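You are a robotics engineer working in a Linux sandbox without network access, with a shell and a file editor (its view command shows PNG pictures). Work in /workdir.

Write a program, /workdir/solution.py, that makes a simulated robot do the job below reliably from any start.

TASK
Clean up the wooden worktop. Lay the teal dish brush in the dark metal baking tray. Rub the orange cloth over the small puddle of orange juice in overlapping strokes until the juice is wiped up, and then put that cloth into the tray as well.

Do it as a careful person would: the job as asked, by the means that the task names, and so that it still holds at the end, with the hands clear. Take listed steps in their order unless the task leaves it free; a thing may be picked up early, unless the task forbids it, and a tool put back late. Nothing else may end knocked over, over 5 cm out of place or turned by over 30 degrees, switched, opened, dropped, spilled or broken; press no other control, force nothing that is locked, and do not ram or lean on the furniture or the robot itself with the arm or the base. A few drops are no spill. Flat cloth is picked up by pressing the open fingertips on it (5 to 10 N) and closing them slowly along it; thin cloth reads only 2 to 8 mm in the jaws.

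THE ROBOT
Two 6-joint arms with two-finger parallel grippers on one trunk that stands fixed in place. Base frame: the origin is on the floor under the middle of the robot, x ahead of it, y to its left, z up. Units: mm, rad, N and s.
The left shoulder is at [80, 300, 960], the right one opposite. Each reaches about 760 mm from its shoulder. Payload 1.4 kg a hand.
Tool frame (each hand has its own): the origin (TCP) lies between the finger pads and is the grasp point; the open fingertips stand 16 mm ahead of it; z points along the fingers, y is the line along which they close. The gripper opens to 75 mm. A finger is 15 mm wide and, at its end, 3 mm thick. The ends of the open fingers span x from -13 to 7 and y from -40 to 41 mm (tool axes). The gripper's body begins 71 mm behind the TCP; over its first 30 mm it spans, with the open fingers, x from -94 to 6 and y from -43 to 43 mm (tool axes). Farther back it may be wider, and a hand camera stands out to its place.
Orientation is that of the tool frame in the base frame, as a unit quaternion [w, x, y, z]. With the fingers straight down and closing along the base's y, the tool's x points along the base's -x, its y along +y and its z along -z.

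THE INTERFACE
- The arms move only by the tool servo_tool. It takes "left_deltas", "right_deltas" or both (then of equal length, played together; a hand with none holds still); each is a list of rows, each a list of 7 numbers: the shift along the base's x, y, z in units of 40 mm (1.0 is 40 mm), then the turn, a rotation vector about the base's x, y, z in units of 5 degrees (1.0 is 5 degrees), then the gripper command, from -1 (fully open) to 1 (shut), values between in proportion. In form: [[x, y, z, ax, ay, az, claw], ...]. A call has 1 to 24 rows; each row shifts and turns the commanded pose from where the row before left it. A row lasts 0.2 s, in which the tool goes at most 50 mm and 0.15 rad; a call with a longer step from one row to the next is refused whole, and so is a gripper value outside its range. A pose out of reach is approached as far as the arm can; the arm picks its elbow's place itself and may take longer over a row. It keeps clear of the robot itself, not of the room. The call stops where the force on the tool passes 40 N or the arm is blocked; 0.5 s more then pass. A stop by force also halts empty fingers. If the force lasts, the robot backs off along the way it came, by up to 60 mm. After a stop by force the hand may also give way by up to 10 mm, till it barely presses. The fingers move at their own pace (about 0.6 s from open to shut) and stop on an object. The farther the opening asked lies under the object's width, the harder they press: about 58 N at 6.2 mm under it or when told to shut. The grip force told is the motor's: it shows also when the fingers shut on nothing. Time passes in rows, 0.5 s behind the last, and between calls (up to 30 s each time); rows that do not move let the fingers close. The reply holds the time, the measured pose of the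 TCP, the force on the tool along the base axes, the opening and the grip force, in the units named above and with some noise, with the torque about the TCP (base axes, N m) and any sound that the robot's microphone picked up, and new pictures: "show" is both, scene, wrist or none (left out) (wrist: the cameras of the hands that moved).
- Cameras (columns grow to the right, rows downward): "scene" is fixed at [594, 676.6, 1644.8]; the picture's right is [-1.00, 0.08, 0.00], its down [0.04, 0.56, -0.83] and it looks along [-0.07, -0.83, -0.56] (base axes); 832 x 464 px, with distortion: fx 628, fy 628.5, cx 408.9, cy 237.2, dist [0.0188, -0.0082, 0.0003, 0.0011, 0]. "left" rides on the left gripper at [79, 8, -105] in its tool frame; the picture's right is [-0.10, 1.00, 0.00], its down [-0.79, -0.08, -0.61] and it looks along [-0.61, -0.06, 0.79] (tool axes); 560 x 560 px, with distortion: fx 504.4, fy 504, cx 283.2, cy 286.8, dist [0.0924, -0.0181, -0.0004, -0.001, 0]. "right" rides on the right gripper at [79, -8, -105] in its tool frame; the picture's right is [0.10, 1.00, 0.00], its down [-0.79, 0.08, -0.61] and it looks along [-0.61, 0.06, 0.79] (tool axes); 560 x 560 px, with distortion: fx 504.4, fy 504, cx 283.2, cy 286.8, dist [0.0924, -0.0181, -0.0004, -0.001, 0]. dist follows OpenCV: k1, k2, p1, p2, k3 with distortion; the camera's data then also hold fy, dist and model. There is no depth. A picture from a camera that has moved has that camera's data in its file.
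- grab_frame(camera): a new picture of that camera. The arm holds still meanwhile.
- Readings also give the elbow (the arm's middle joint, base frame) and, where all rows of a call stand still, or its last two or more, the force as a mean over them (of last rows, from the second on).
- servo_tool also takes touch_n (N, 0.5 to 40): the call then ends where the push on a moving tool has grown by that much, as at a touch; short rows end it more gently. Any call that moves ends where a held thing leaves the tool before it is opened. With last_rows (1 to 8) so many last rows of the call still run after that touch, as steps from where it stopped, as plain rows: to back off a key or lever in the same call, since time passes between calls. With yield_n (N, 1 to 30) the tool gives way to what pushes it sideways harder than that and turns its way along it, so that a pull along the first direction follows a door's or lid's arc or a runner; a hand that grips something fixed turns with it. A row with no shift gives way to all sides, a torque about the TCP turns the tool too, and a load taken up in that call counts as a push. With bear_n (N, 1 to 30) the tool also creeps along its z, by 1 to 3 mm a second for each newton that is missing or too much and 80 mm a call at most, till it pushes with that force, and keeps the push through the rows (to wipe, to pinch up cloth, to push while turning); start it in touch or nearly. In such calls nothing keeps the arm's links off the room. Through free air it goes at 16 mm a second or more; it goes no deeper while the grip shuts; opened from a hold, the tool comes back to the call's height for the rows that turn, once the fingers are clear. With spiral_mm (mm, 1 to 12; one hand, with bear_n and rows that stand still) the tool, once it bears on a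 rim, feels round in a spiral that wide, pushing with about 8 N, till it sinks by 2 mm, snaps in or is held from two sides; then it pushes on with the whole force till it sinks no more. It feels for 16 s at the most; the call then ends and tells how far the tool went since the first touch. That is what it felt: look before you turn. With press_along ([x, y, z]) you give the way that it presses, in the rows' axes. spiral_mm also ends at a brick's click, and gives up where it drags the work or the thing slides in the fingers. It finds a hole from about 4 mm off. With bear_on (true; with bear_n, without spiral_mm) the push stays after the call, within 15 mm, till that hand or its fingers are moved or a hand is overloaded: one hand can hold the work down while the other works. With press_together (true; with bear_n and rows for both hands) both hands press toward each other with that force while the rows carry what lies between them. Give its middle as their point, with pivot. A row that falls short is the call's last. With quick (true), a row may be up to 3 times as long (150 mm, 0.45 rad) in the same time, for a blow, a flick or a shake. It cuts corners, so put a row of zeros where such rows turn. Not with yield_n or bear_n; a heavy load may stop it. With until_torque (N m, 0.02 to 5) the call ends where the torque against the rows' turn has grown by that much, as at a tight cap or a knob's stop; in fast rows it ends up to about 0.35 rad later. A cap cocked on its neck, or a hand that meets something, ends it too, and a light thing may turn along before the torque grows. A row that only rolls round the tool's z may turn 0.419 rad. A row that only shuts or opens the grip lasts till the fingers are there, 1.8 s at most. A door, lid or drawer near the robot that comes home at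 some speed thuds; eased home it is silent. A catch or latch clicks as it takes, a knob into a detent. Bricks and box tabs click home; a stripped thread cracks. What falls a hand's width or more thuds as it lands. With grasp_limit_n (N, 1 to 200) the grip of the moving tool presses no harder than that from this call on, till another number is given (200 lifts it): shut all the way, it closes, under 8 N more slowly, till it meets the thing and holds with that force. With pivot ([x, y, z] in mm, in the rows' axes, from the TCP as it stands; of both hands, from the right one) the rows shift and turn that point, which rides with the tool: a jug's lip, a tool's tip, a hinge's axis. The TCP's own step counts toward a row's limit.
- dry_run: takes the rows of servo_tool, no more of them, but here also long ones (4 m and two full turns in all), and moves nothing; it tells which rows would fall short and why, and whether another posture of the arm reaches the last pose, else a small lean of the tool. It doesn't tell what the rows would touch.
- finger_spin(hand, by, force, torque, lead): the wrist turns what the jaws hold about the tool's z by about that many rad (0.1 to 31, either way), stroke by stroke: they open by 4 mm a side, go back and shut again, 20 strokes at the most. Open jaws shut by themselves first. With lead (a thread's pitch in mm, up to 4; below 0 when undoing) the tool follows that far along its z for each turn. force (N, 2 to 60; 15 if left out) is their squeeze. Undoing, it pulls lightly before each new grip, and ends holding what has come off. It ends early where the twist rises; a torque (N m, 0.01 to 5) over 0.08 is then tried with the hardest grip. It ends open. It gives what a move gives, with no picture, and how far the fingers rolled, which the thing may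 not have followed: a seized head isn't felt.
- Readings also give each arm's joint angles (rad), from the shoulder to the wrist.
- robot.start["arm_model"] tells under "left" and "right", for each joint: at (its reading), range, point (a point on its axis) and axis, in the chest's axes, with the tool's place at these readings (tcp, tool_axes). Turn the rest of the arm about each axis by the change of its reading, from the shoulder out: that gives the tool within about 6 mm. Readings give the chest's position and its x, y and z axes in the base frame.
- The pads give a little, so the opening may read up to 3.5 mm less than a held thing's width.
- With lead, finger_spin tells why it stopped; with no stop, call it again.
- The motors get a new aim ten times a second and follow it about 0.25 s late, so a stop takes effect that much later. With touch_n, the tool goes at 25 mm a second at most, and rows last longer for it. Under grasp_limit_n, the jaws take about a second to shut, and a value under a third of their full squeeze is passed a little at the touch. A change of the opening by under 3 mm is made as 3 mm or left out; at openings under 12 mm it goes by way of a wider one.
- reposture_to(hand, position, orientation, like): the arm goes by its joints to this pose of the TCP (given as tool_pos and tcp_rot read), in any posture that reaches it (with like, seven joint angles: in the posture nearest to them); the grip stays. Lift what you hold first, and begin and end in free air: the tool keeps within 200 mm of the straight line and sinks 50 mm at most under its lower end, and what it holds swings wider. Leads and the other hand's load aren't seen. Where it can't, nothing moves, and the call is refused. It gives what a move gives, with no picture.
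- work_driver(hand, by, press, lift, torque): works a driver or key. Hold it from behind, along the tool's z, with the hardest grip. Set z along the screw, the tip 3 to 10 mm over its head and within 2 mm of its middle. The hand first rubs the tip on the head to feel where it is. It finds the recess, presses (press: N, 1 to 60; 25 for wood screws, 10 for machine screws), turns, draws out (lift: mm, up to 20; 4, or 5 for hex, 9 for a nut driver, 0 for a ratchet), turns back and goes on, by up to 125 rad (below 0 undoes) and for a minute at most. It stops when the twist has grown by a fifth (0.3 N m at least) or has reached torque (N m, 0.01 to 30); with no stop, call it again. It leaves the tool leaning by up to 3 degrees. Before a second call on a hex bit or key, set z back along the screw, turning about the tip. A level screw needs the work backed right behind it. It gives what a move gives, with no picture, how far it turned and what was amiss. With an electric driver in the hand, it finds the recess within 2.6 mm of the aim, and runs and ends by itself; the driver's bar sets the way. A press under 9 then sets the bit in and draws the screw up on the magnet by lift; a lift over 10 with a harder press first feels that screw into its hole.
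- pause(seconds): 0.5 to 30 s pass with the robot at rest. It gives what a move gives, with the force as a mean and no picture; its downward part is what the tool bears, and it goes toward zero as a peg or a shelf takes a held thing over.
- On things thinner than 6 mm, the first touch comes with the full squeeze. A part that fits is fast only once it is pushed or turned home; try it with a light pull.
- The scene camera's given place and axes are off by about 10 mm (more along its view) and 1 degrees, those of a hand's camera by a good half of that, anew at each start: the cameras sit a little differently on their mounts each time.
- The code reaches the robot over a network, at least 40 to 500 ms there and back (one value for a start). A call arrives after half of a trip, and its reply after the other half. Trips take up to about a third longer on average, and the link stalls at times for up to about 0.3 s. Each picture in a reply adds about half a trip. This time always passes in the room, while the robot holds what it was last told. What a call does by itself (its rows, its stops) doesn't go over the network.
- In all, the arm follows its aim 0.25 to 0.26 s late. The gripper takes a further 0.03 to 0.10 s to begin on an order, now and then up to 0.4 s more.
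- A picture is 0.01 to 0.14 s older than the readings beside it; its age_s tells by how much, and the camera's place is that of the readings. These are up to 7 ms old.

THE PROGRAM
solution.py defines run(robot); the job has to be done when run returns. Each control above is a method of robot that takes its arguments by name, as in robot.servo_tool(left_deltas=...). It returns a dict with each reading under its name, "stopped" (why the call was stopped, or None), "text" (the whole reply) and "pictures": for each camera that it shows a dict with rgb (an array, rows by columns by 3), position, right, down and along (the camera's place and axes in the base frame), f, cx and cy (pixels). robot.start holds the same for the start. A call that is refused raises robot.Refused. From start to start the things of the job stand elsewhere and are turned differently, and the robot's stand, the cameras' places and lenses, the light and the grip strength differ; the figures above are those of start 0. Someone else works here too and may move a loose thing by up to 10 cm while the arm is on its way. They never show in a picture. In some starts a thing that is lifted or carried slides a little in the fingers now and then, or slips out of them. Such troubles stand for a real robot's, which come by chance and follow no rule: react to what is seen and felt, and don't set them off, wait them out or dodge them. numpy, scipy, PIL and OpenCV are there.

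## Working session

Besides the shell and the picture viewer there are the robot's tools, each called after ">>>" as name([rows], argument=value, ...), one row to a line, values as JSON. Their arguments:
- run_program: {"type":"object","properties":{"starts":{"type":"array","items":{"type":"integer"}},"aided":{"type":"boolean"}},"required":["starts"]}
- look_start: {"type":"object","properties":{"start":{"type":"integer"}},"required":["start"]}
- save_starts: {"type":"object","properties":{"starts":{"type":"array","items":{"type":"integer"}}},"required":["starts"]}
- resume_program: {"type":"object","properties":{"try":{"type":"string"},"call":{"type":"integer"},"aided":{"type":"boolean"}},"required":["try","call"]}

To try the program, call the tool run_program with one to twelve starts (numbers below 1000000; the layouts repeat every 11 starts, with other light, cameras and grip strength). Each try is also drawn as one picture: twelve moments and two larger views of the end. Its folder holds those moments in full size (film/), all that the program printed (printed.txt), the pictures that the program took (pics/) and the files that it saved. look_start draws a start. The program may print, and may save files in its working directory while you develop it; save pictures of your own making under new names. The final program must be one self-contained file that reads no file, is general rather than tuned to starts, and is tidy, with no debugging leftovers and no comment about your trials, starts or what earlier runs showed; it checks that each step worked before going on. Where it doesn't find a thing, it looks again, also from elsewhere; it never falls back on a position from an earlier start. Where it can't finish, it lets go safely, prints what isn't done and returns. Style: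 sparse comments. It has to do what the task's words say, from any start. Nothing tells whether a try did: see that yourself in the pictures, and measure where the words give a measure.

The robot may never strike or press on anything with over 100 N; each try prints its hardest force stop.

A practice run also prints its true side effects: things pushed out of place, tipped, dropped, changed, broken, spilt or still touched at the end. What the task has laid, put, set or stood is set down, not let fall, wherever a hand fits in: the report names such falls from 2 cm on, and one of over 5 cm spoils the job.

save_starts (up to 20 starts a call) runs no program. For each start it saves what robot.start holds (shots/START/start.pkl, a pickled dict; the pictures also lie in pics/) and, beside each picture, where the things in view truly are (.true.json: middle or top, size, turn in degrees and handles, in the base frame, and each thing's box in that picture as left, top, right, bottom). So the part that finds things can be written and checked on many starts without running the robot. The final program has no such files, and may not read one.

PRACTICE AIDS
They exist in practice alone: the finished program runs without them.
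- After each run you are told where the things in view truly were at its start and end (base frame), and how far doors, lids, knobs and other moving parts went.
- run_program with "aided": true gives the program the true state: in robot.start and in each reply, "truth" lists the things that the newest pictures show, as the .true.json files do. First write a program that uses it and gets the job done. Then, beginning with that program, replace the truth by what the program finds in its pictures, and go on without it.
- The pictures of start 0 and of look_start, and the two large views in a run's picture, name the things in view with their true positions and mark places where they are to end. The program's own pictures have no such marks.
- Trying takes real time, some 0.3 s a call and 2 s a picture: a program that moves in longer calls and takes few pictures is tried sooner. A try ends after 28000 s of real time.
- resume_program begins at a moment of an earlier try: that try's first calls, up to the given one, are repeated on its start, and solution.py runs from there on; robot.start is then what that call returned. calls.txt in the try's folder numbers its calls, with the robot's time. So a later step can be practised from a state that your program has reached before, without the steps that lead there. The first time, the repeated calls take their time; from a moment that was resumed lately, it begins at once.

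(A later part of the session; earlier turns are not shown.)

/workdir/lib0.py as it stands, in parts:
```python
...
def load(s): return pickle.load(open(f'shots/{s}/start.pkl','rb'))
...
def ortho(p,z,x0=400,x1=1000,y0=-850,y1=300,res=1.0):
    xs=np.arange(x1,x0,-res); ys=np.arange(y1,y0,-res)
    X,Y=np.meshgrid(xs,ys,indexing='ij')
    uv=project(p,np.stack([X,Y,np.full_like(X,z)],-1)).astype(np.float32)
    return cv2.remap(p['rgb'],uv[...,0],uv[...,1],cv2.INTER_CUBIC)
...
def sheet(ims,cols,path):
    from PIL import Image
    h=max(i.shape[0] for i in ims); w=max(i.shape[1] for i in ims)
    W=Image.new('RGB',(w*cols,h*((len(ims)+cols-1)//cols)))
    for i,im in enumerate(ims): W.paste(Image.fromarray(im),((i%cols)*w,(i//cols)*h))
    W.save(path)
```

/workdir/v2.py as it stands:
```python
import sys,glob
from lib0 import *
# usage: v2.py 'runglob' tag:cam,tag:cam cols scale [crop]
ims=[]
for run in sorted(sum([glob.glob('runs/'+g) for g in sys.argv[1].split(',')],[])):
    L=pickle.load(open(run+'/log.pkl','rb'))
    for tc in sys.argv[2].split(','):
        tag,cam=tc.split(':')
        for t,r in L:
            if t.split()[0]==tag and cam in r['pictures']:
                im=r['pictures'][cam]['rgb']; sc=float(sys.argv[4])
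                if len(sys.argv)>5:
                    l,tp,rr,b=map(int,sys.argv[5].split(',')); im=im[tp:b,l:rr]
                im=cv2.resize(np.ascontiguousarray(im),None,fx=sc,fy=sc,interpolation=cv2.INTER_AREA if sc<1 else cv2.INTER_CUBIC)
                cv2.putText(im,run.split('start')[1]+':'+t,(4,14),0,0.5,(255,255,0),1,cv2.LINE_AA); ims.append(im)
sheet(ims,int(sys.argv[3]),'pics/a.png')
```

```bash
cd /workdir && python3 v2.py '008_*,009_*' up:scene 3 0.7 && cp pics/a.png pics/s1.png && python3 v2.py '008_*,009_*' vtray:right 5 0.7 && cp pics/a.png pics/s2.png
```

```text
(no output)
```

View /workdir/pics/s1.png

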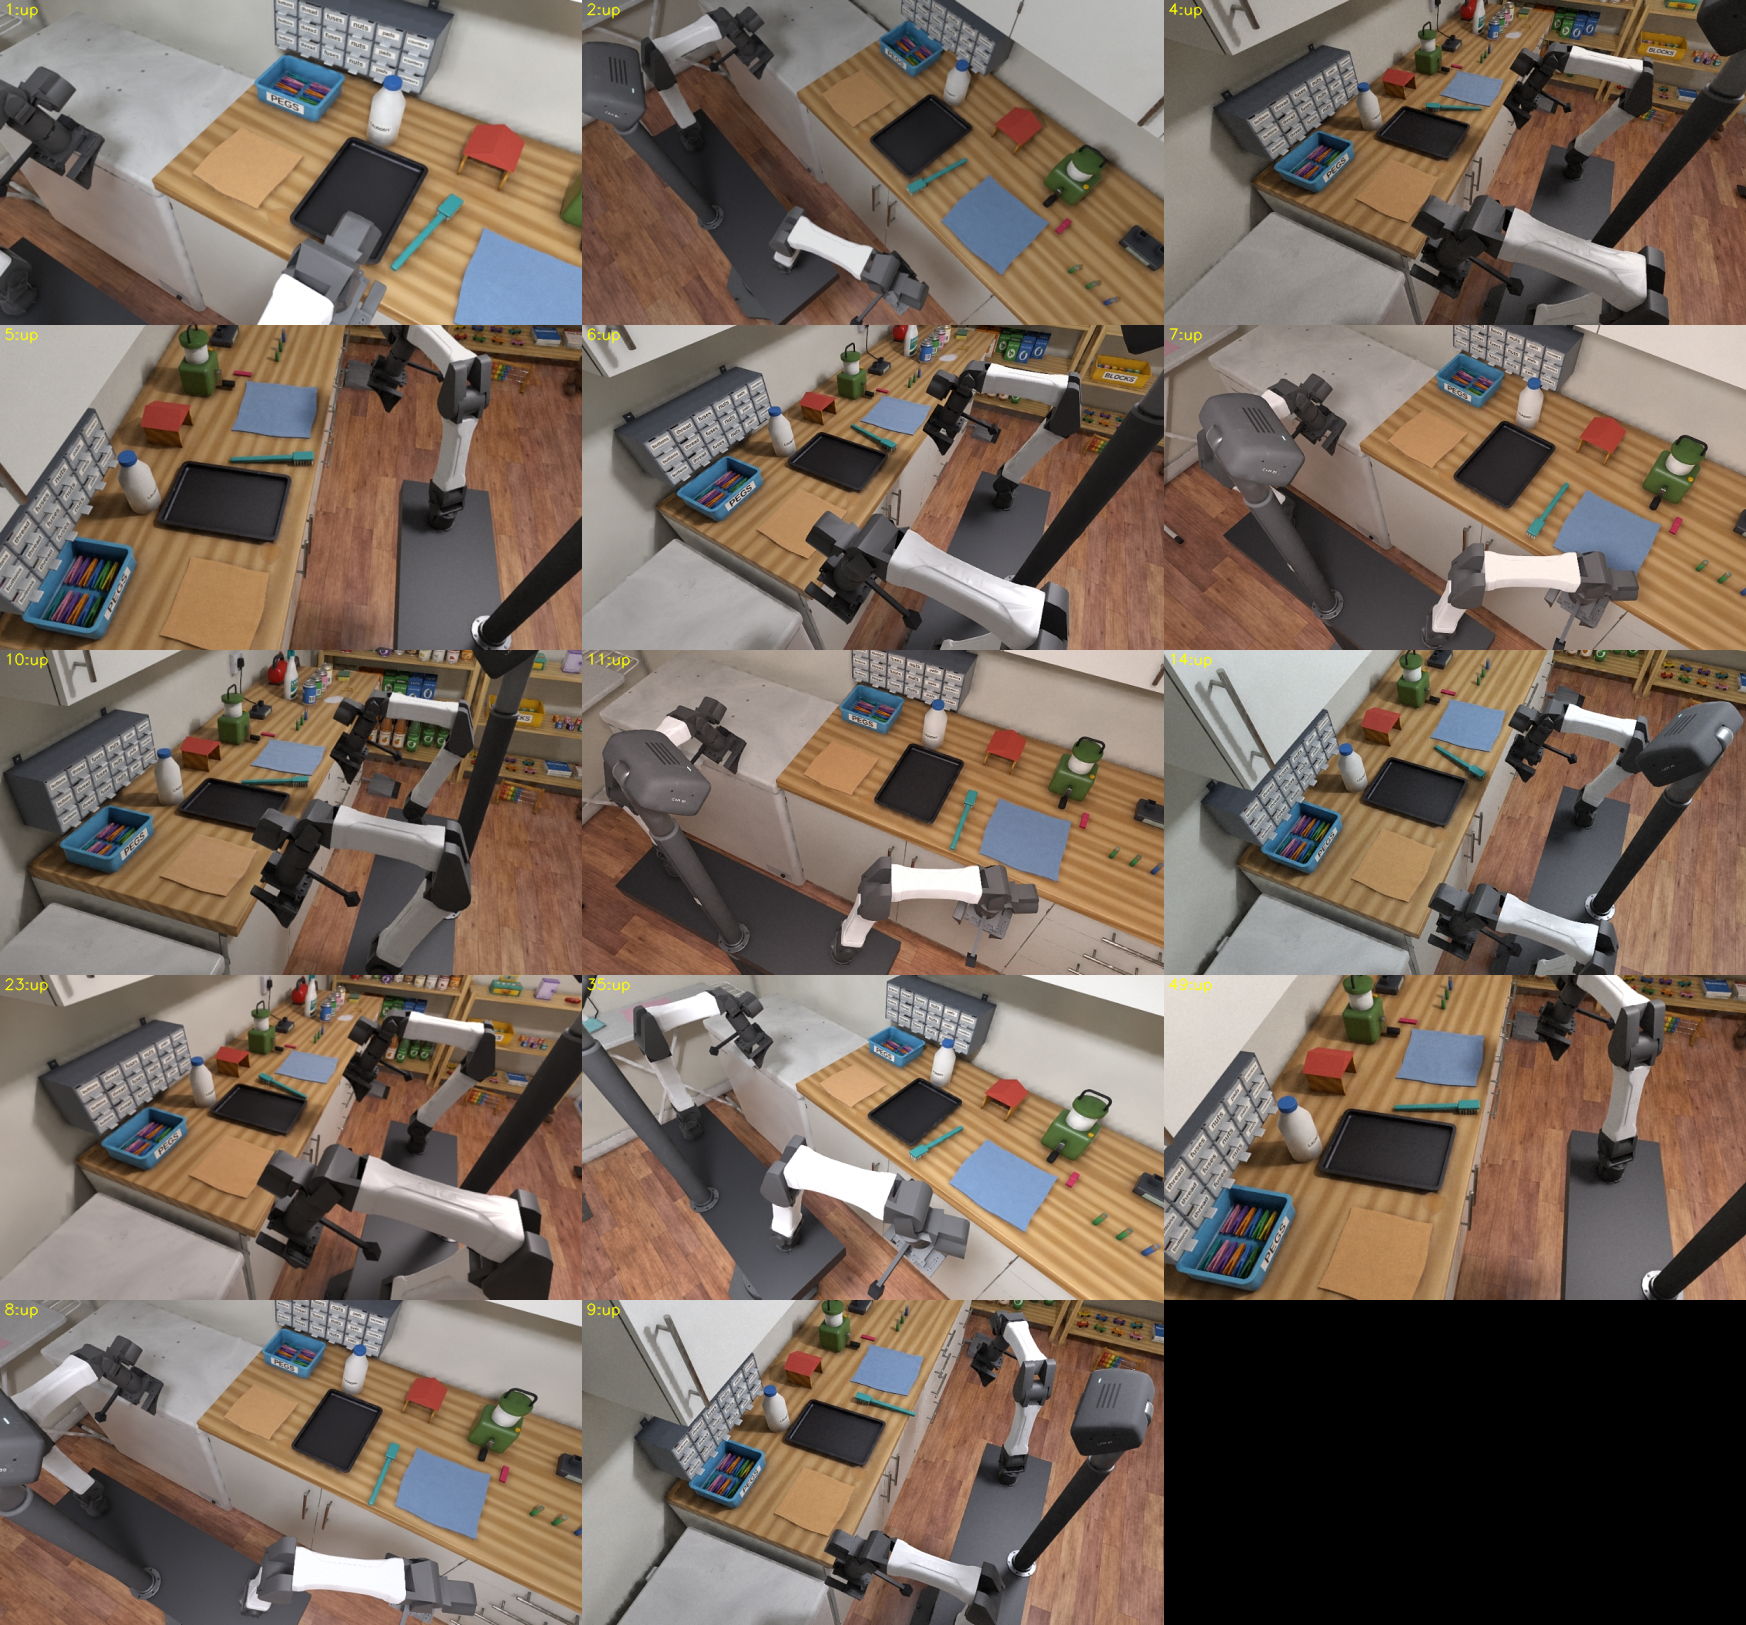

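View /workdir/pics/s2.png

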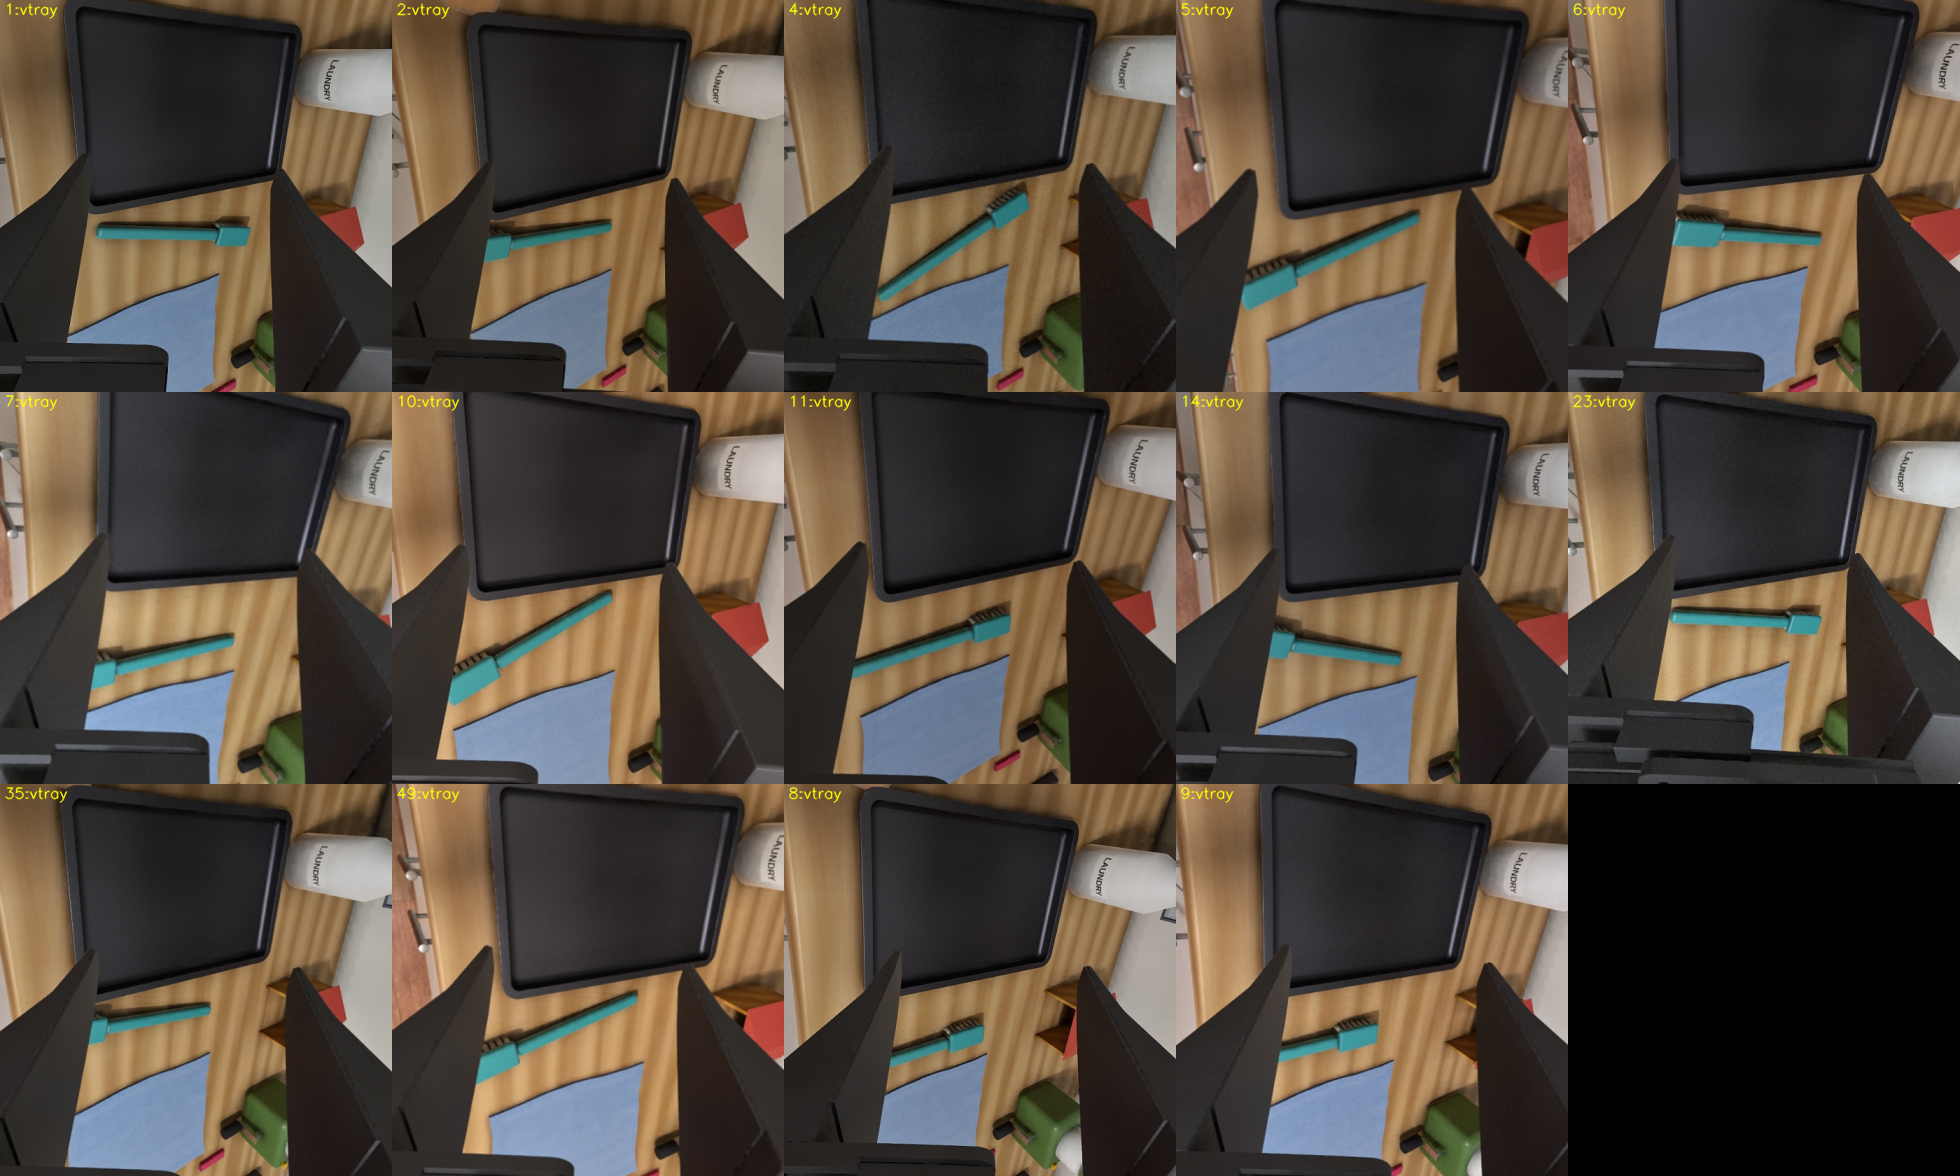

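```bash
cd /workdir && python3 v2.py '008_*,009_*' vpud:right 5 0.7 && cp pics/a.png pics/s1.png && python3 v2.py '008_*,009_*' vcloth:right 5 0.7 && cp pics/a.png pics/s2.png
```

```text
(no output)
```

View /workdir/pics/s1.png

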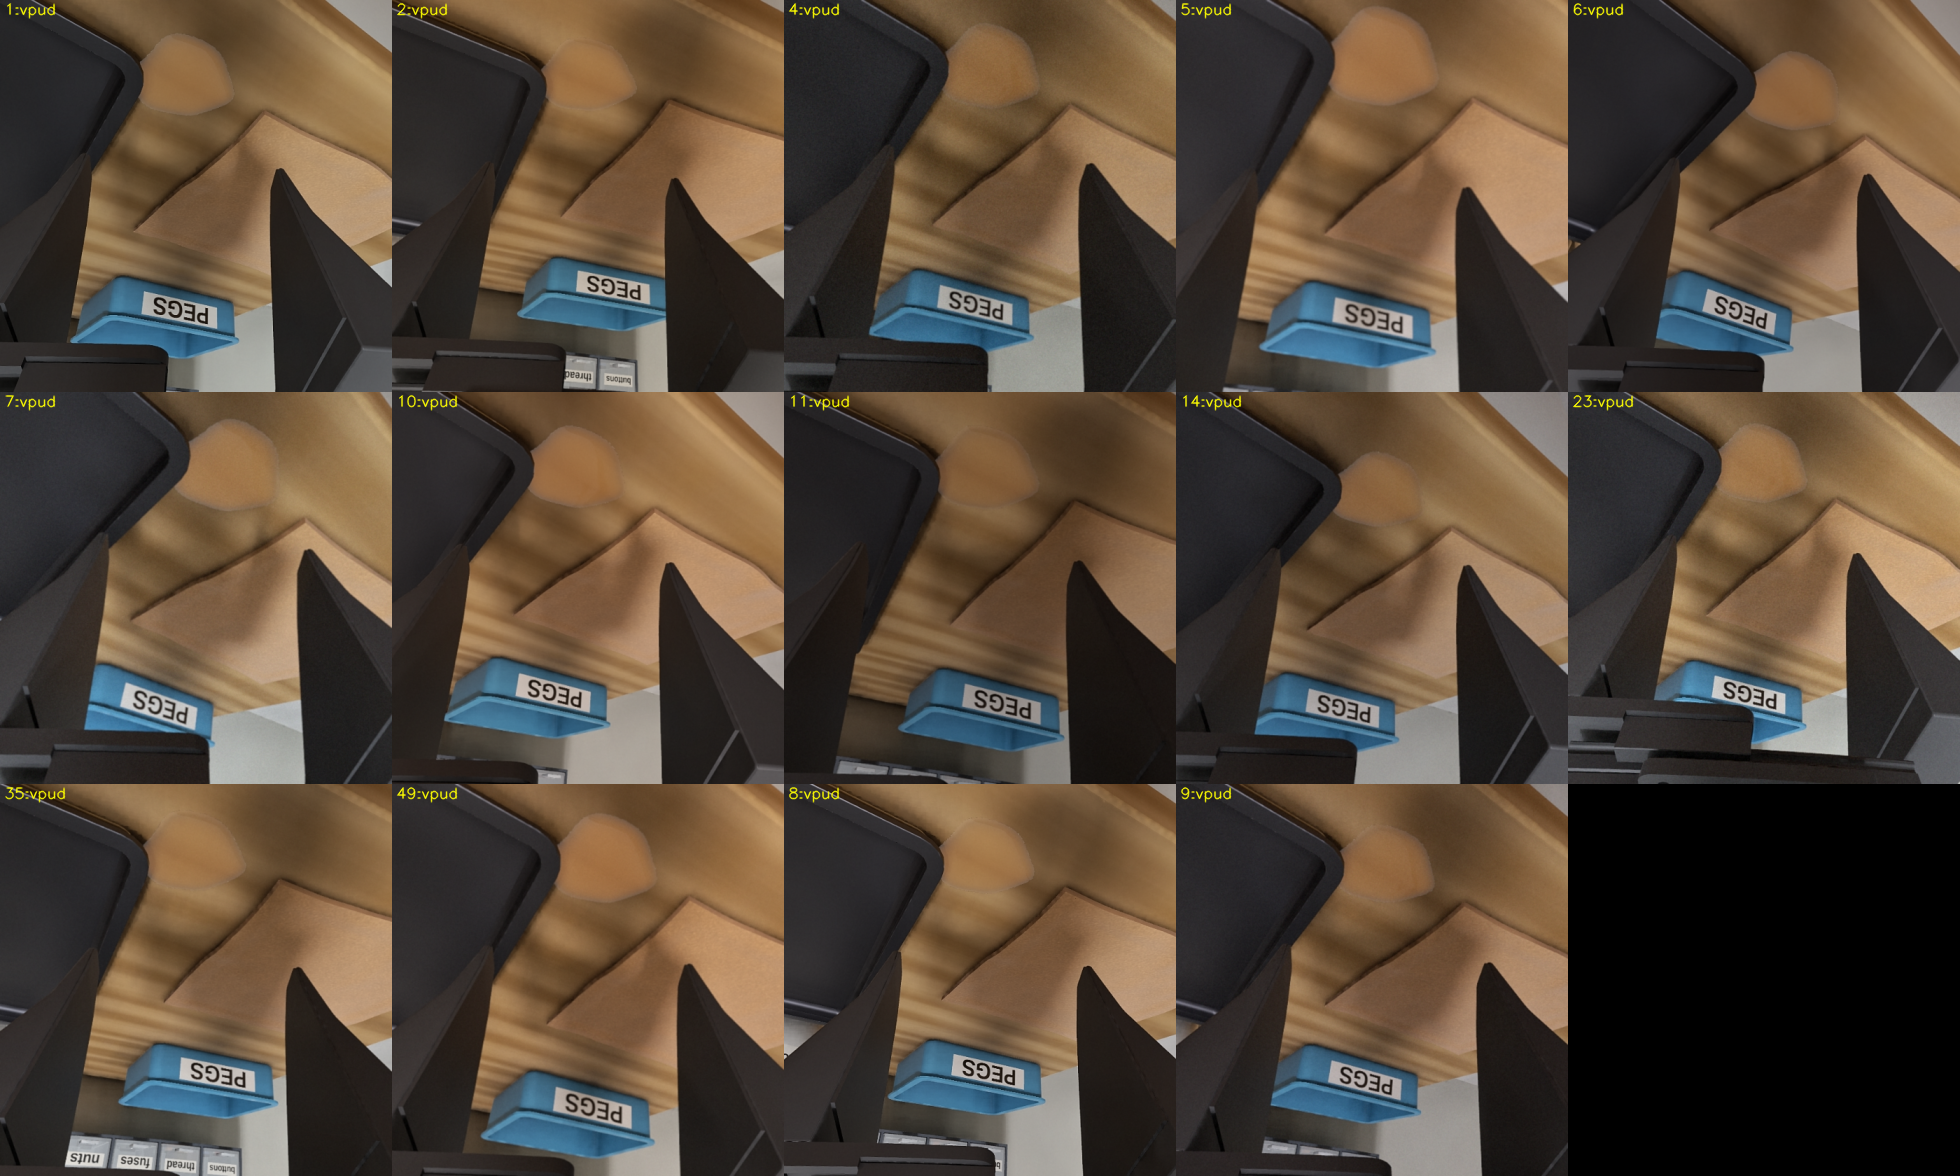

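View /workdir/pics/s2.png

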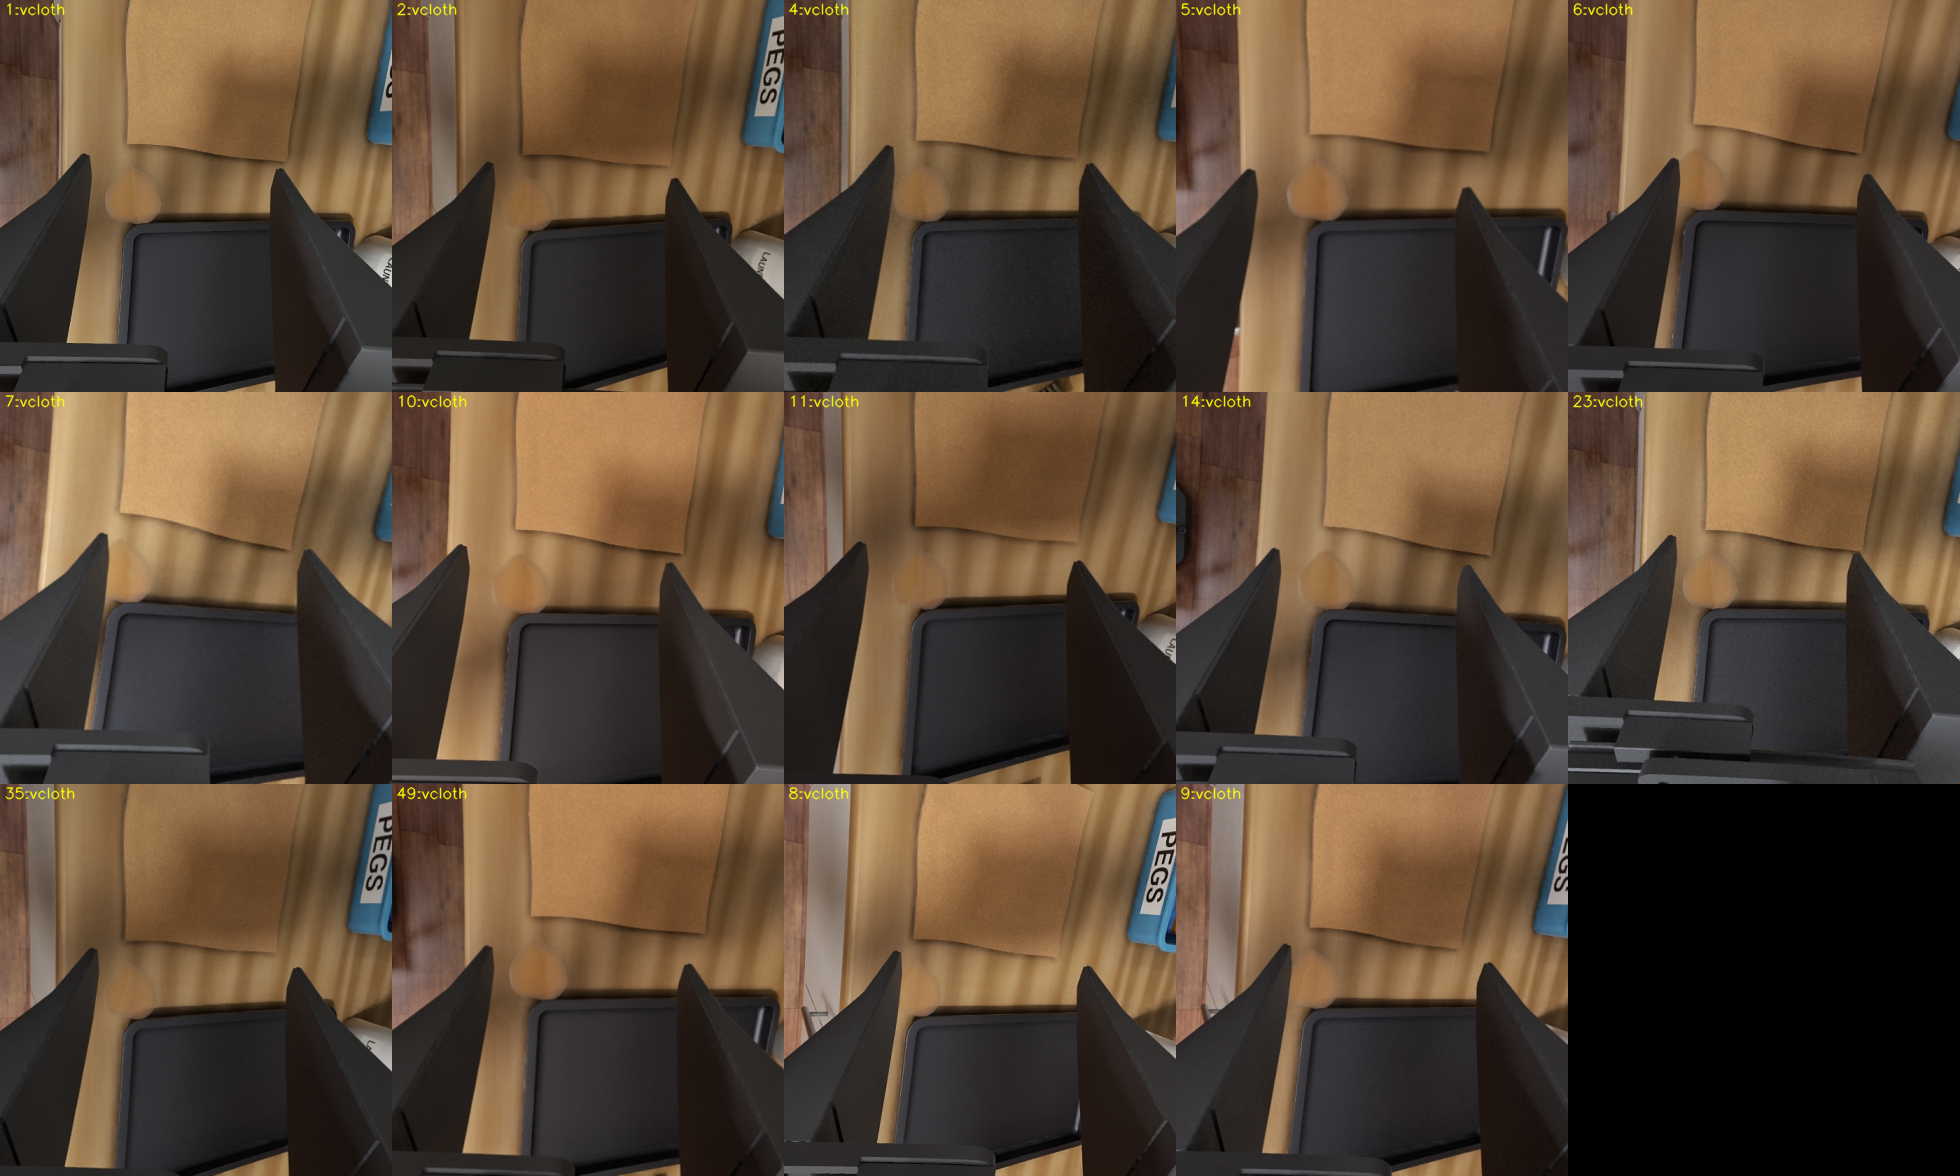

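```bash
cd /workdir && cat > ds.py <<'E'
import glob,pickle,re
from lib0 import *
def dataset(globs=('008_*','009_*')):
    out={}
    for run in sorted(sum([glob.glob('runs/'+g) for g in globs],[])):
        L=pickle.load(open(run+'/log.pkl','rb'))
        T={t['name']:t for t in L[0][1].get('truth',[])}
        out[int(run.split('start')[1])]=(dict((t,r) for t,r in L),T)
    return out
def label(im,s):
    im=np.ascontiguousarray(im); cv2.putText(im,s,(4,14),0,0.5,(255,255,0),1,cv2.LINE_AA); return im
def cmap(a,lo,hi):
    return cv2.applyColorMap(np.clip((np.nan_to_num(a,nan=lo)-lo)/(hi-lo)*255,0,255).astype(np.uint8),cv2.COLORMAP_TURBO)[...,::-1]
E
cat > t1.py <<'E'
from ds import *
import sys
D=dataset()
tag,cam=sys.argv[1].split(':')
ims=[]
for s,(L,T) in D.items():
    p=L[tag]['pictures'][cam]; tr=T['baking tray']['centre']
    o=ortho(p,920,tr[0]-260,tr[0]+120,tr[1]+20,tr[1]+400,1.0).astype(np.float32)
    o=cv2.GaussianBlur(o,(0,0),1.5)
    l=np.log(o+4)
    h=(l[...,0]-l[...,1])/np.maximum(l[...,0]-l[...,2],0.05)
    ok=(l[...,0]-l[...,2]>0.35)&(o[...,0]>50)
    m=np.median(h[ok])
    ims.append(label(cmap(np.where(ok,h-m,-1),-0.08,0.08),'%d %.3f'%(s,m)))
sheet(ims,5,'pics/a.png')
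E
python3 t1.py vcloth:right; cp pics/a.png pics/s1.png; python3 t1.py up:scene; cp pics/a.png pics/s2.png
```

```text
(no output)
```

View /workdir/pics/s1.png

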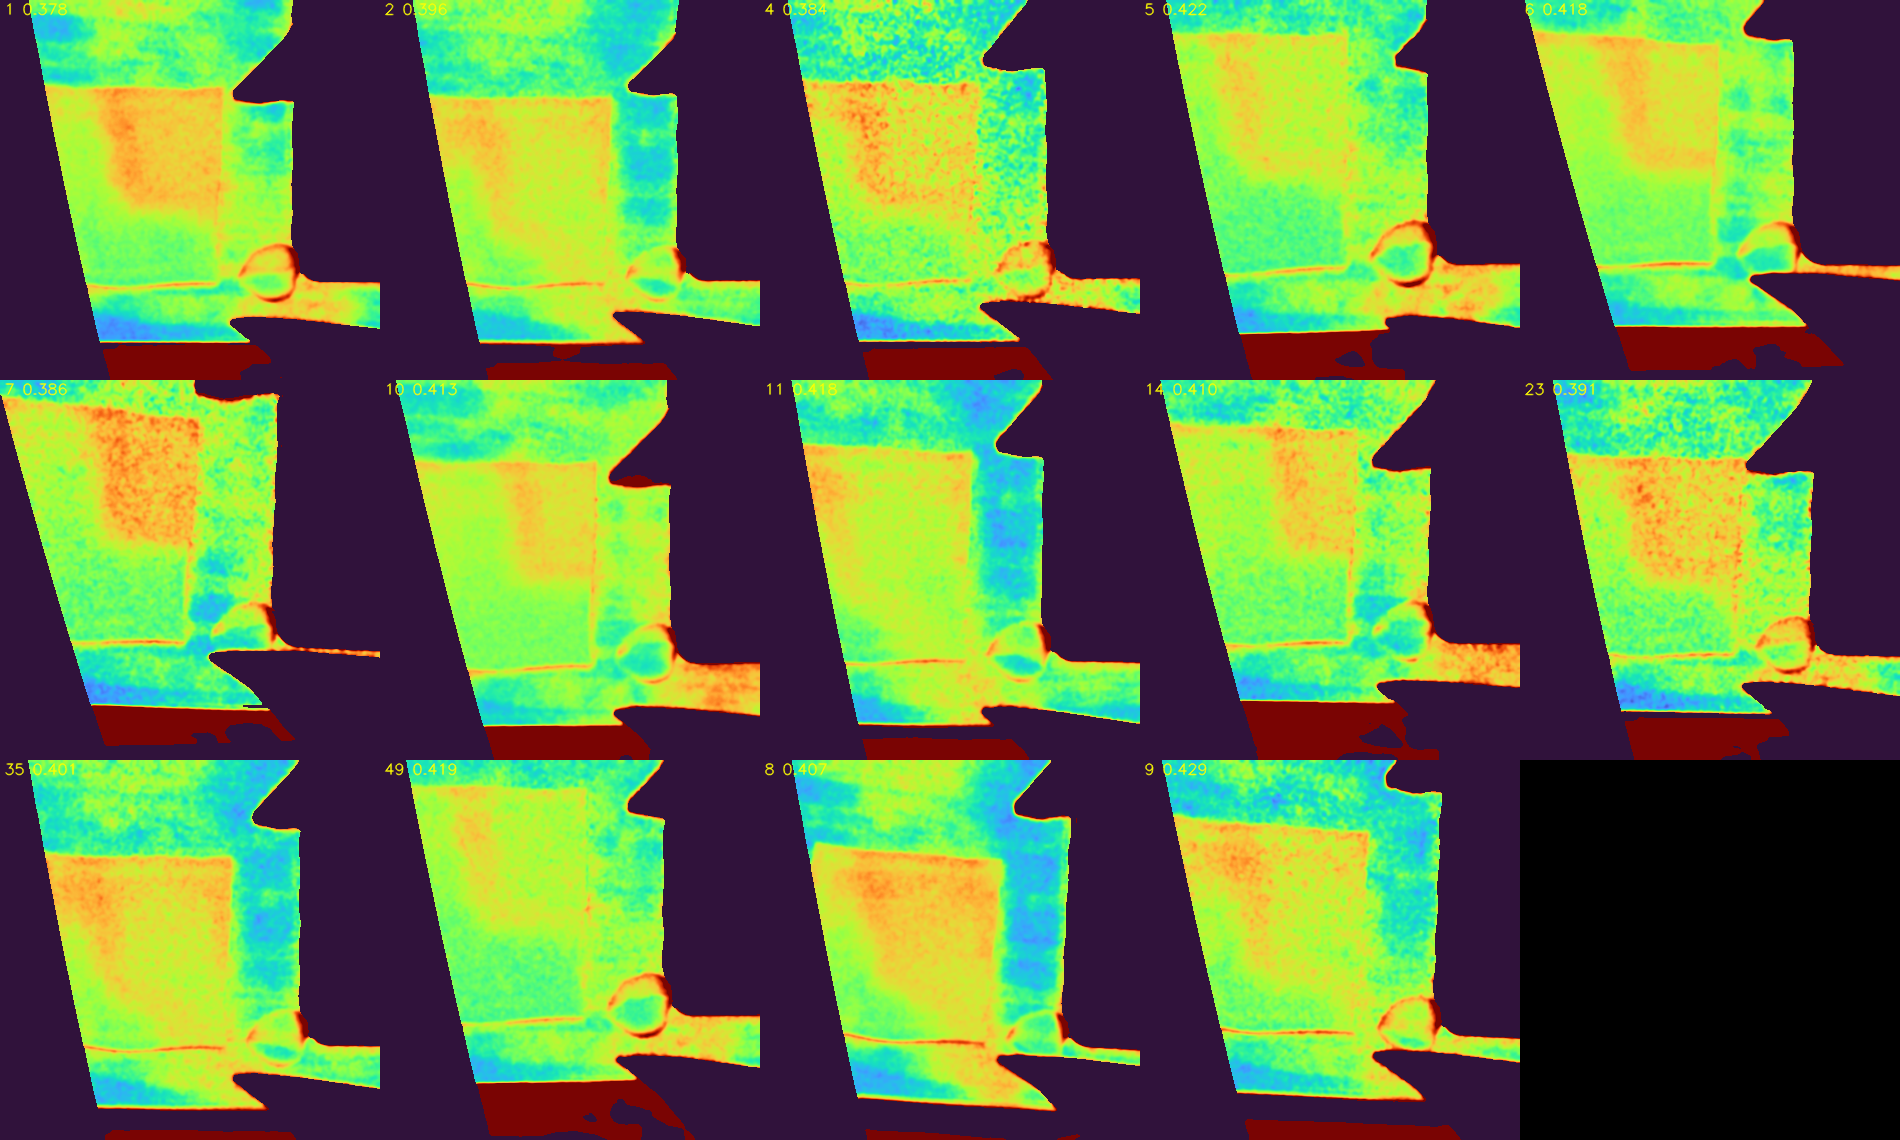

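View /workdir/pics/s2.png

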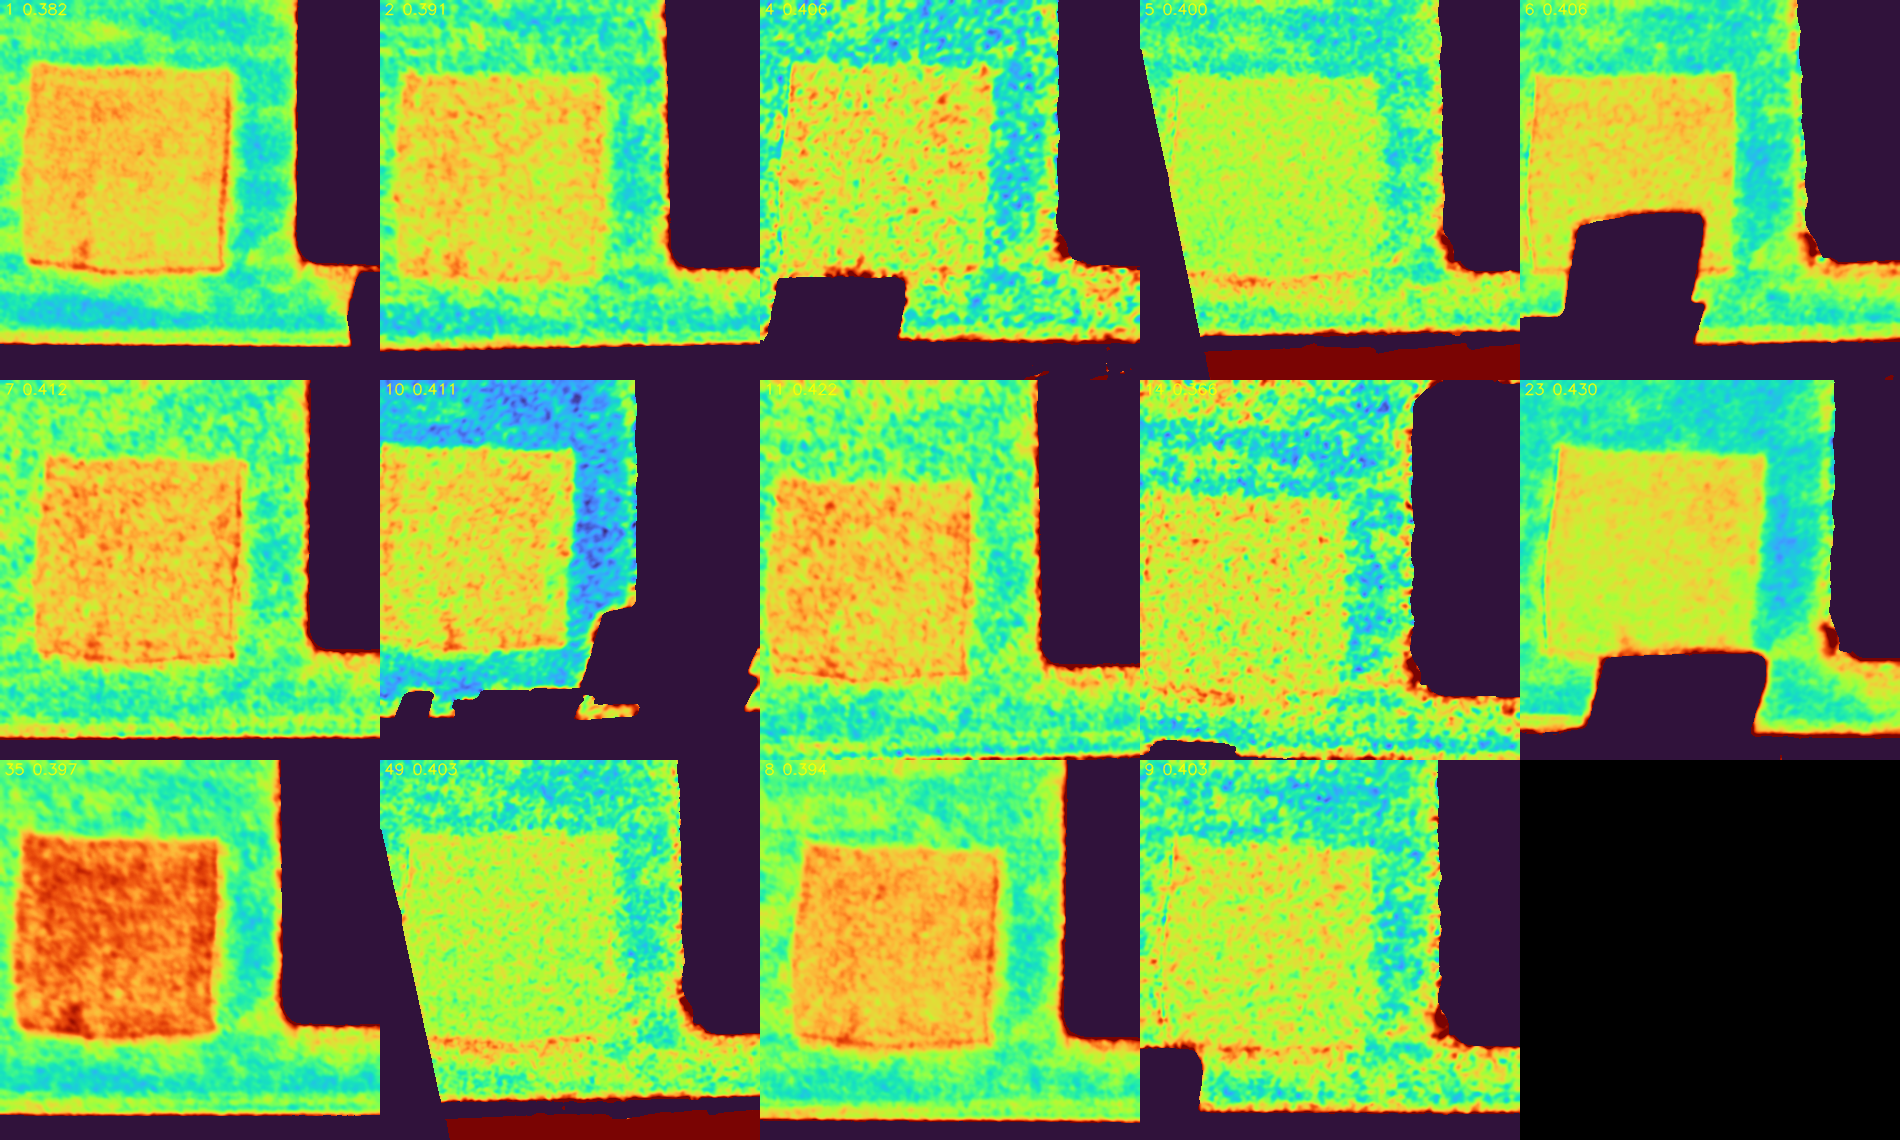

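```bash
cd /workdir && python3 v2.py '008_start1,008_start4,008_start5,009_start10' vbrush:right,vbrush0:right,bpre:right,bnear:right,vtray0:right 5 0.7 && cp pics/a.png pics/s1.png && python3 v2.py '007_*' bpre:right,bnear:right,bgrip:right,blift:right,bover:right,cpre:right,cnear:right,cpress:right,cpinch:right,clift:right,lpud:left,wover:right,wtouch:right,lpud2:left,vtray:right,vpud:right 6 0.58 && cp pics/a.png pics/s2.png
```

```text
(no output)
```

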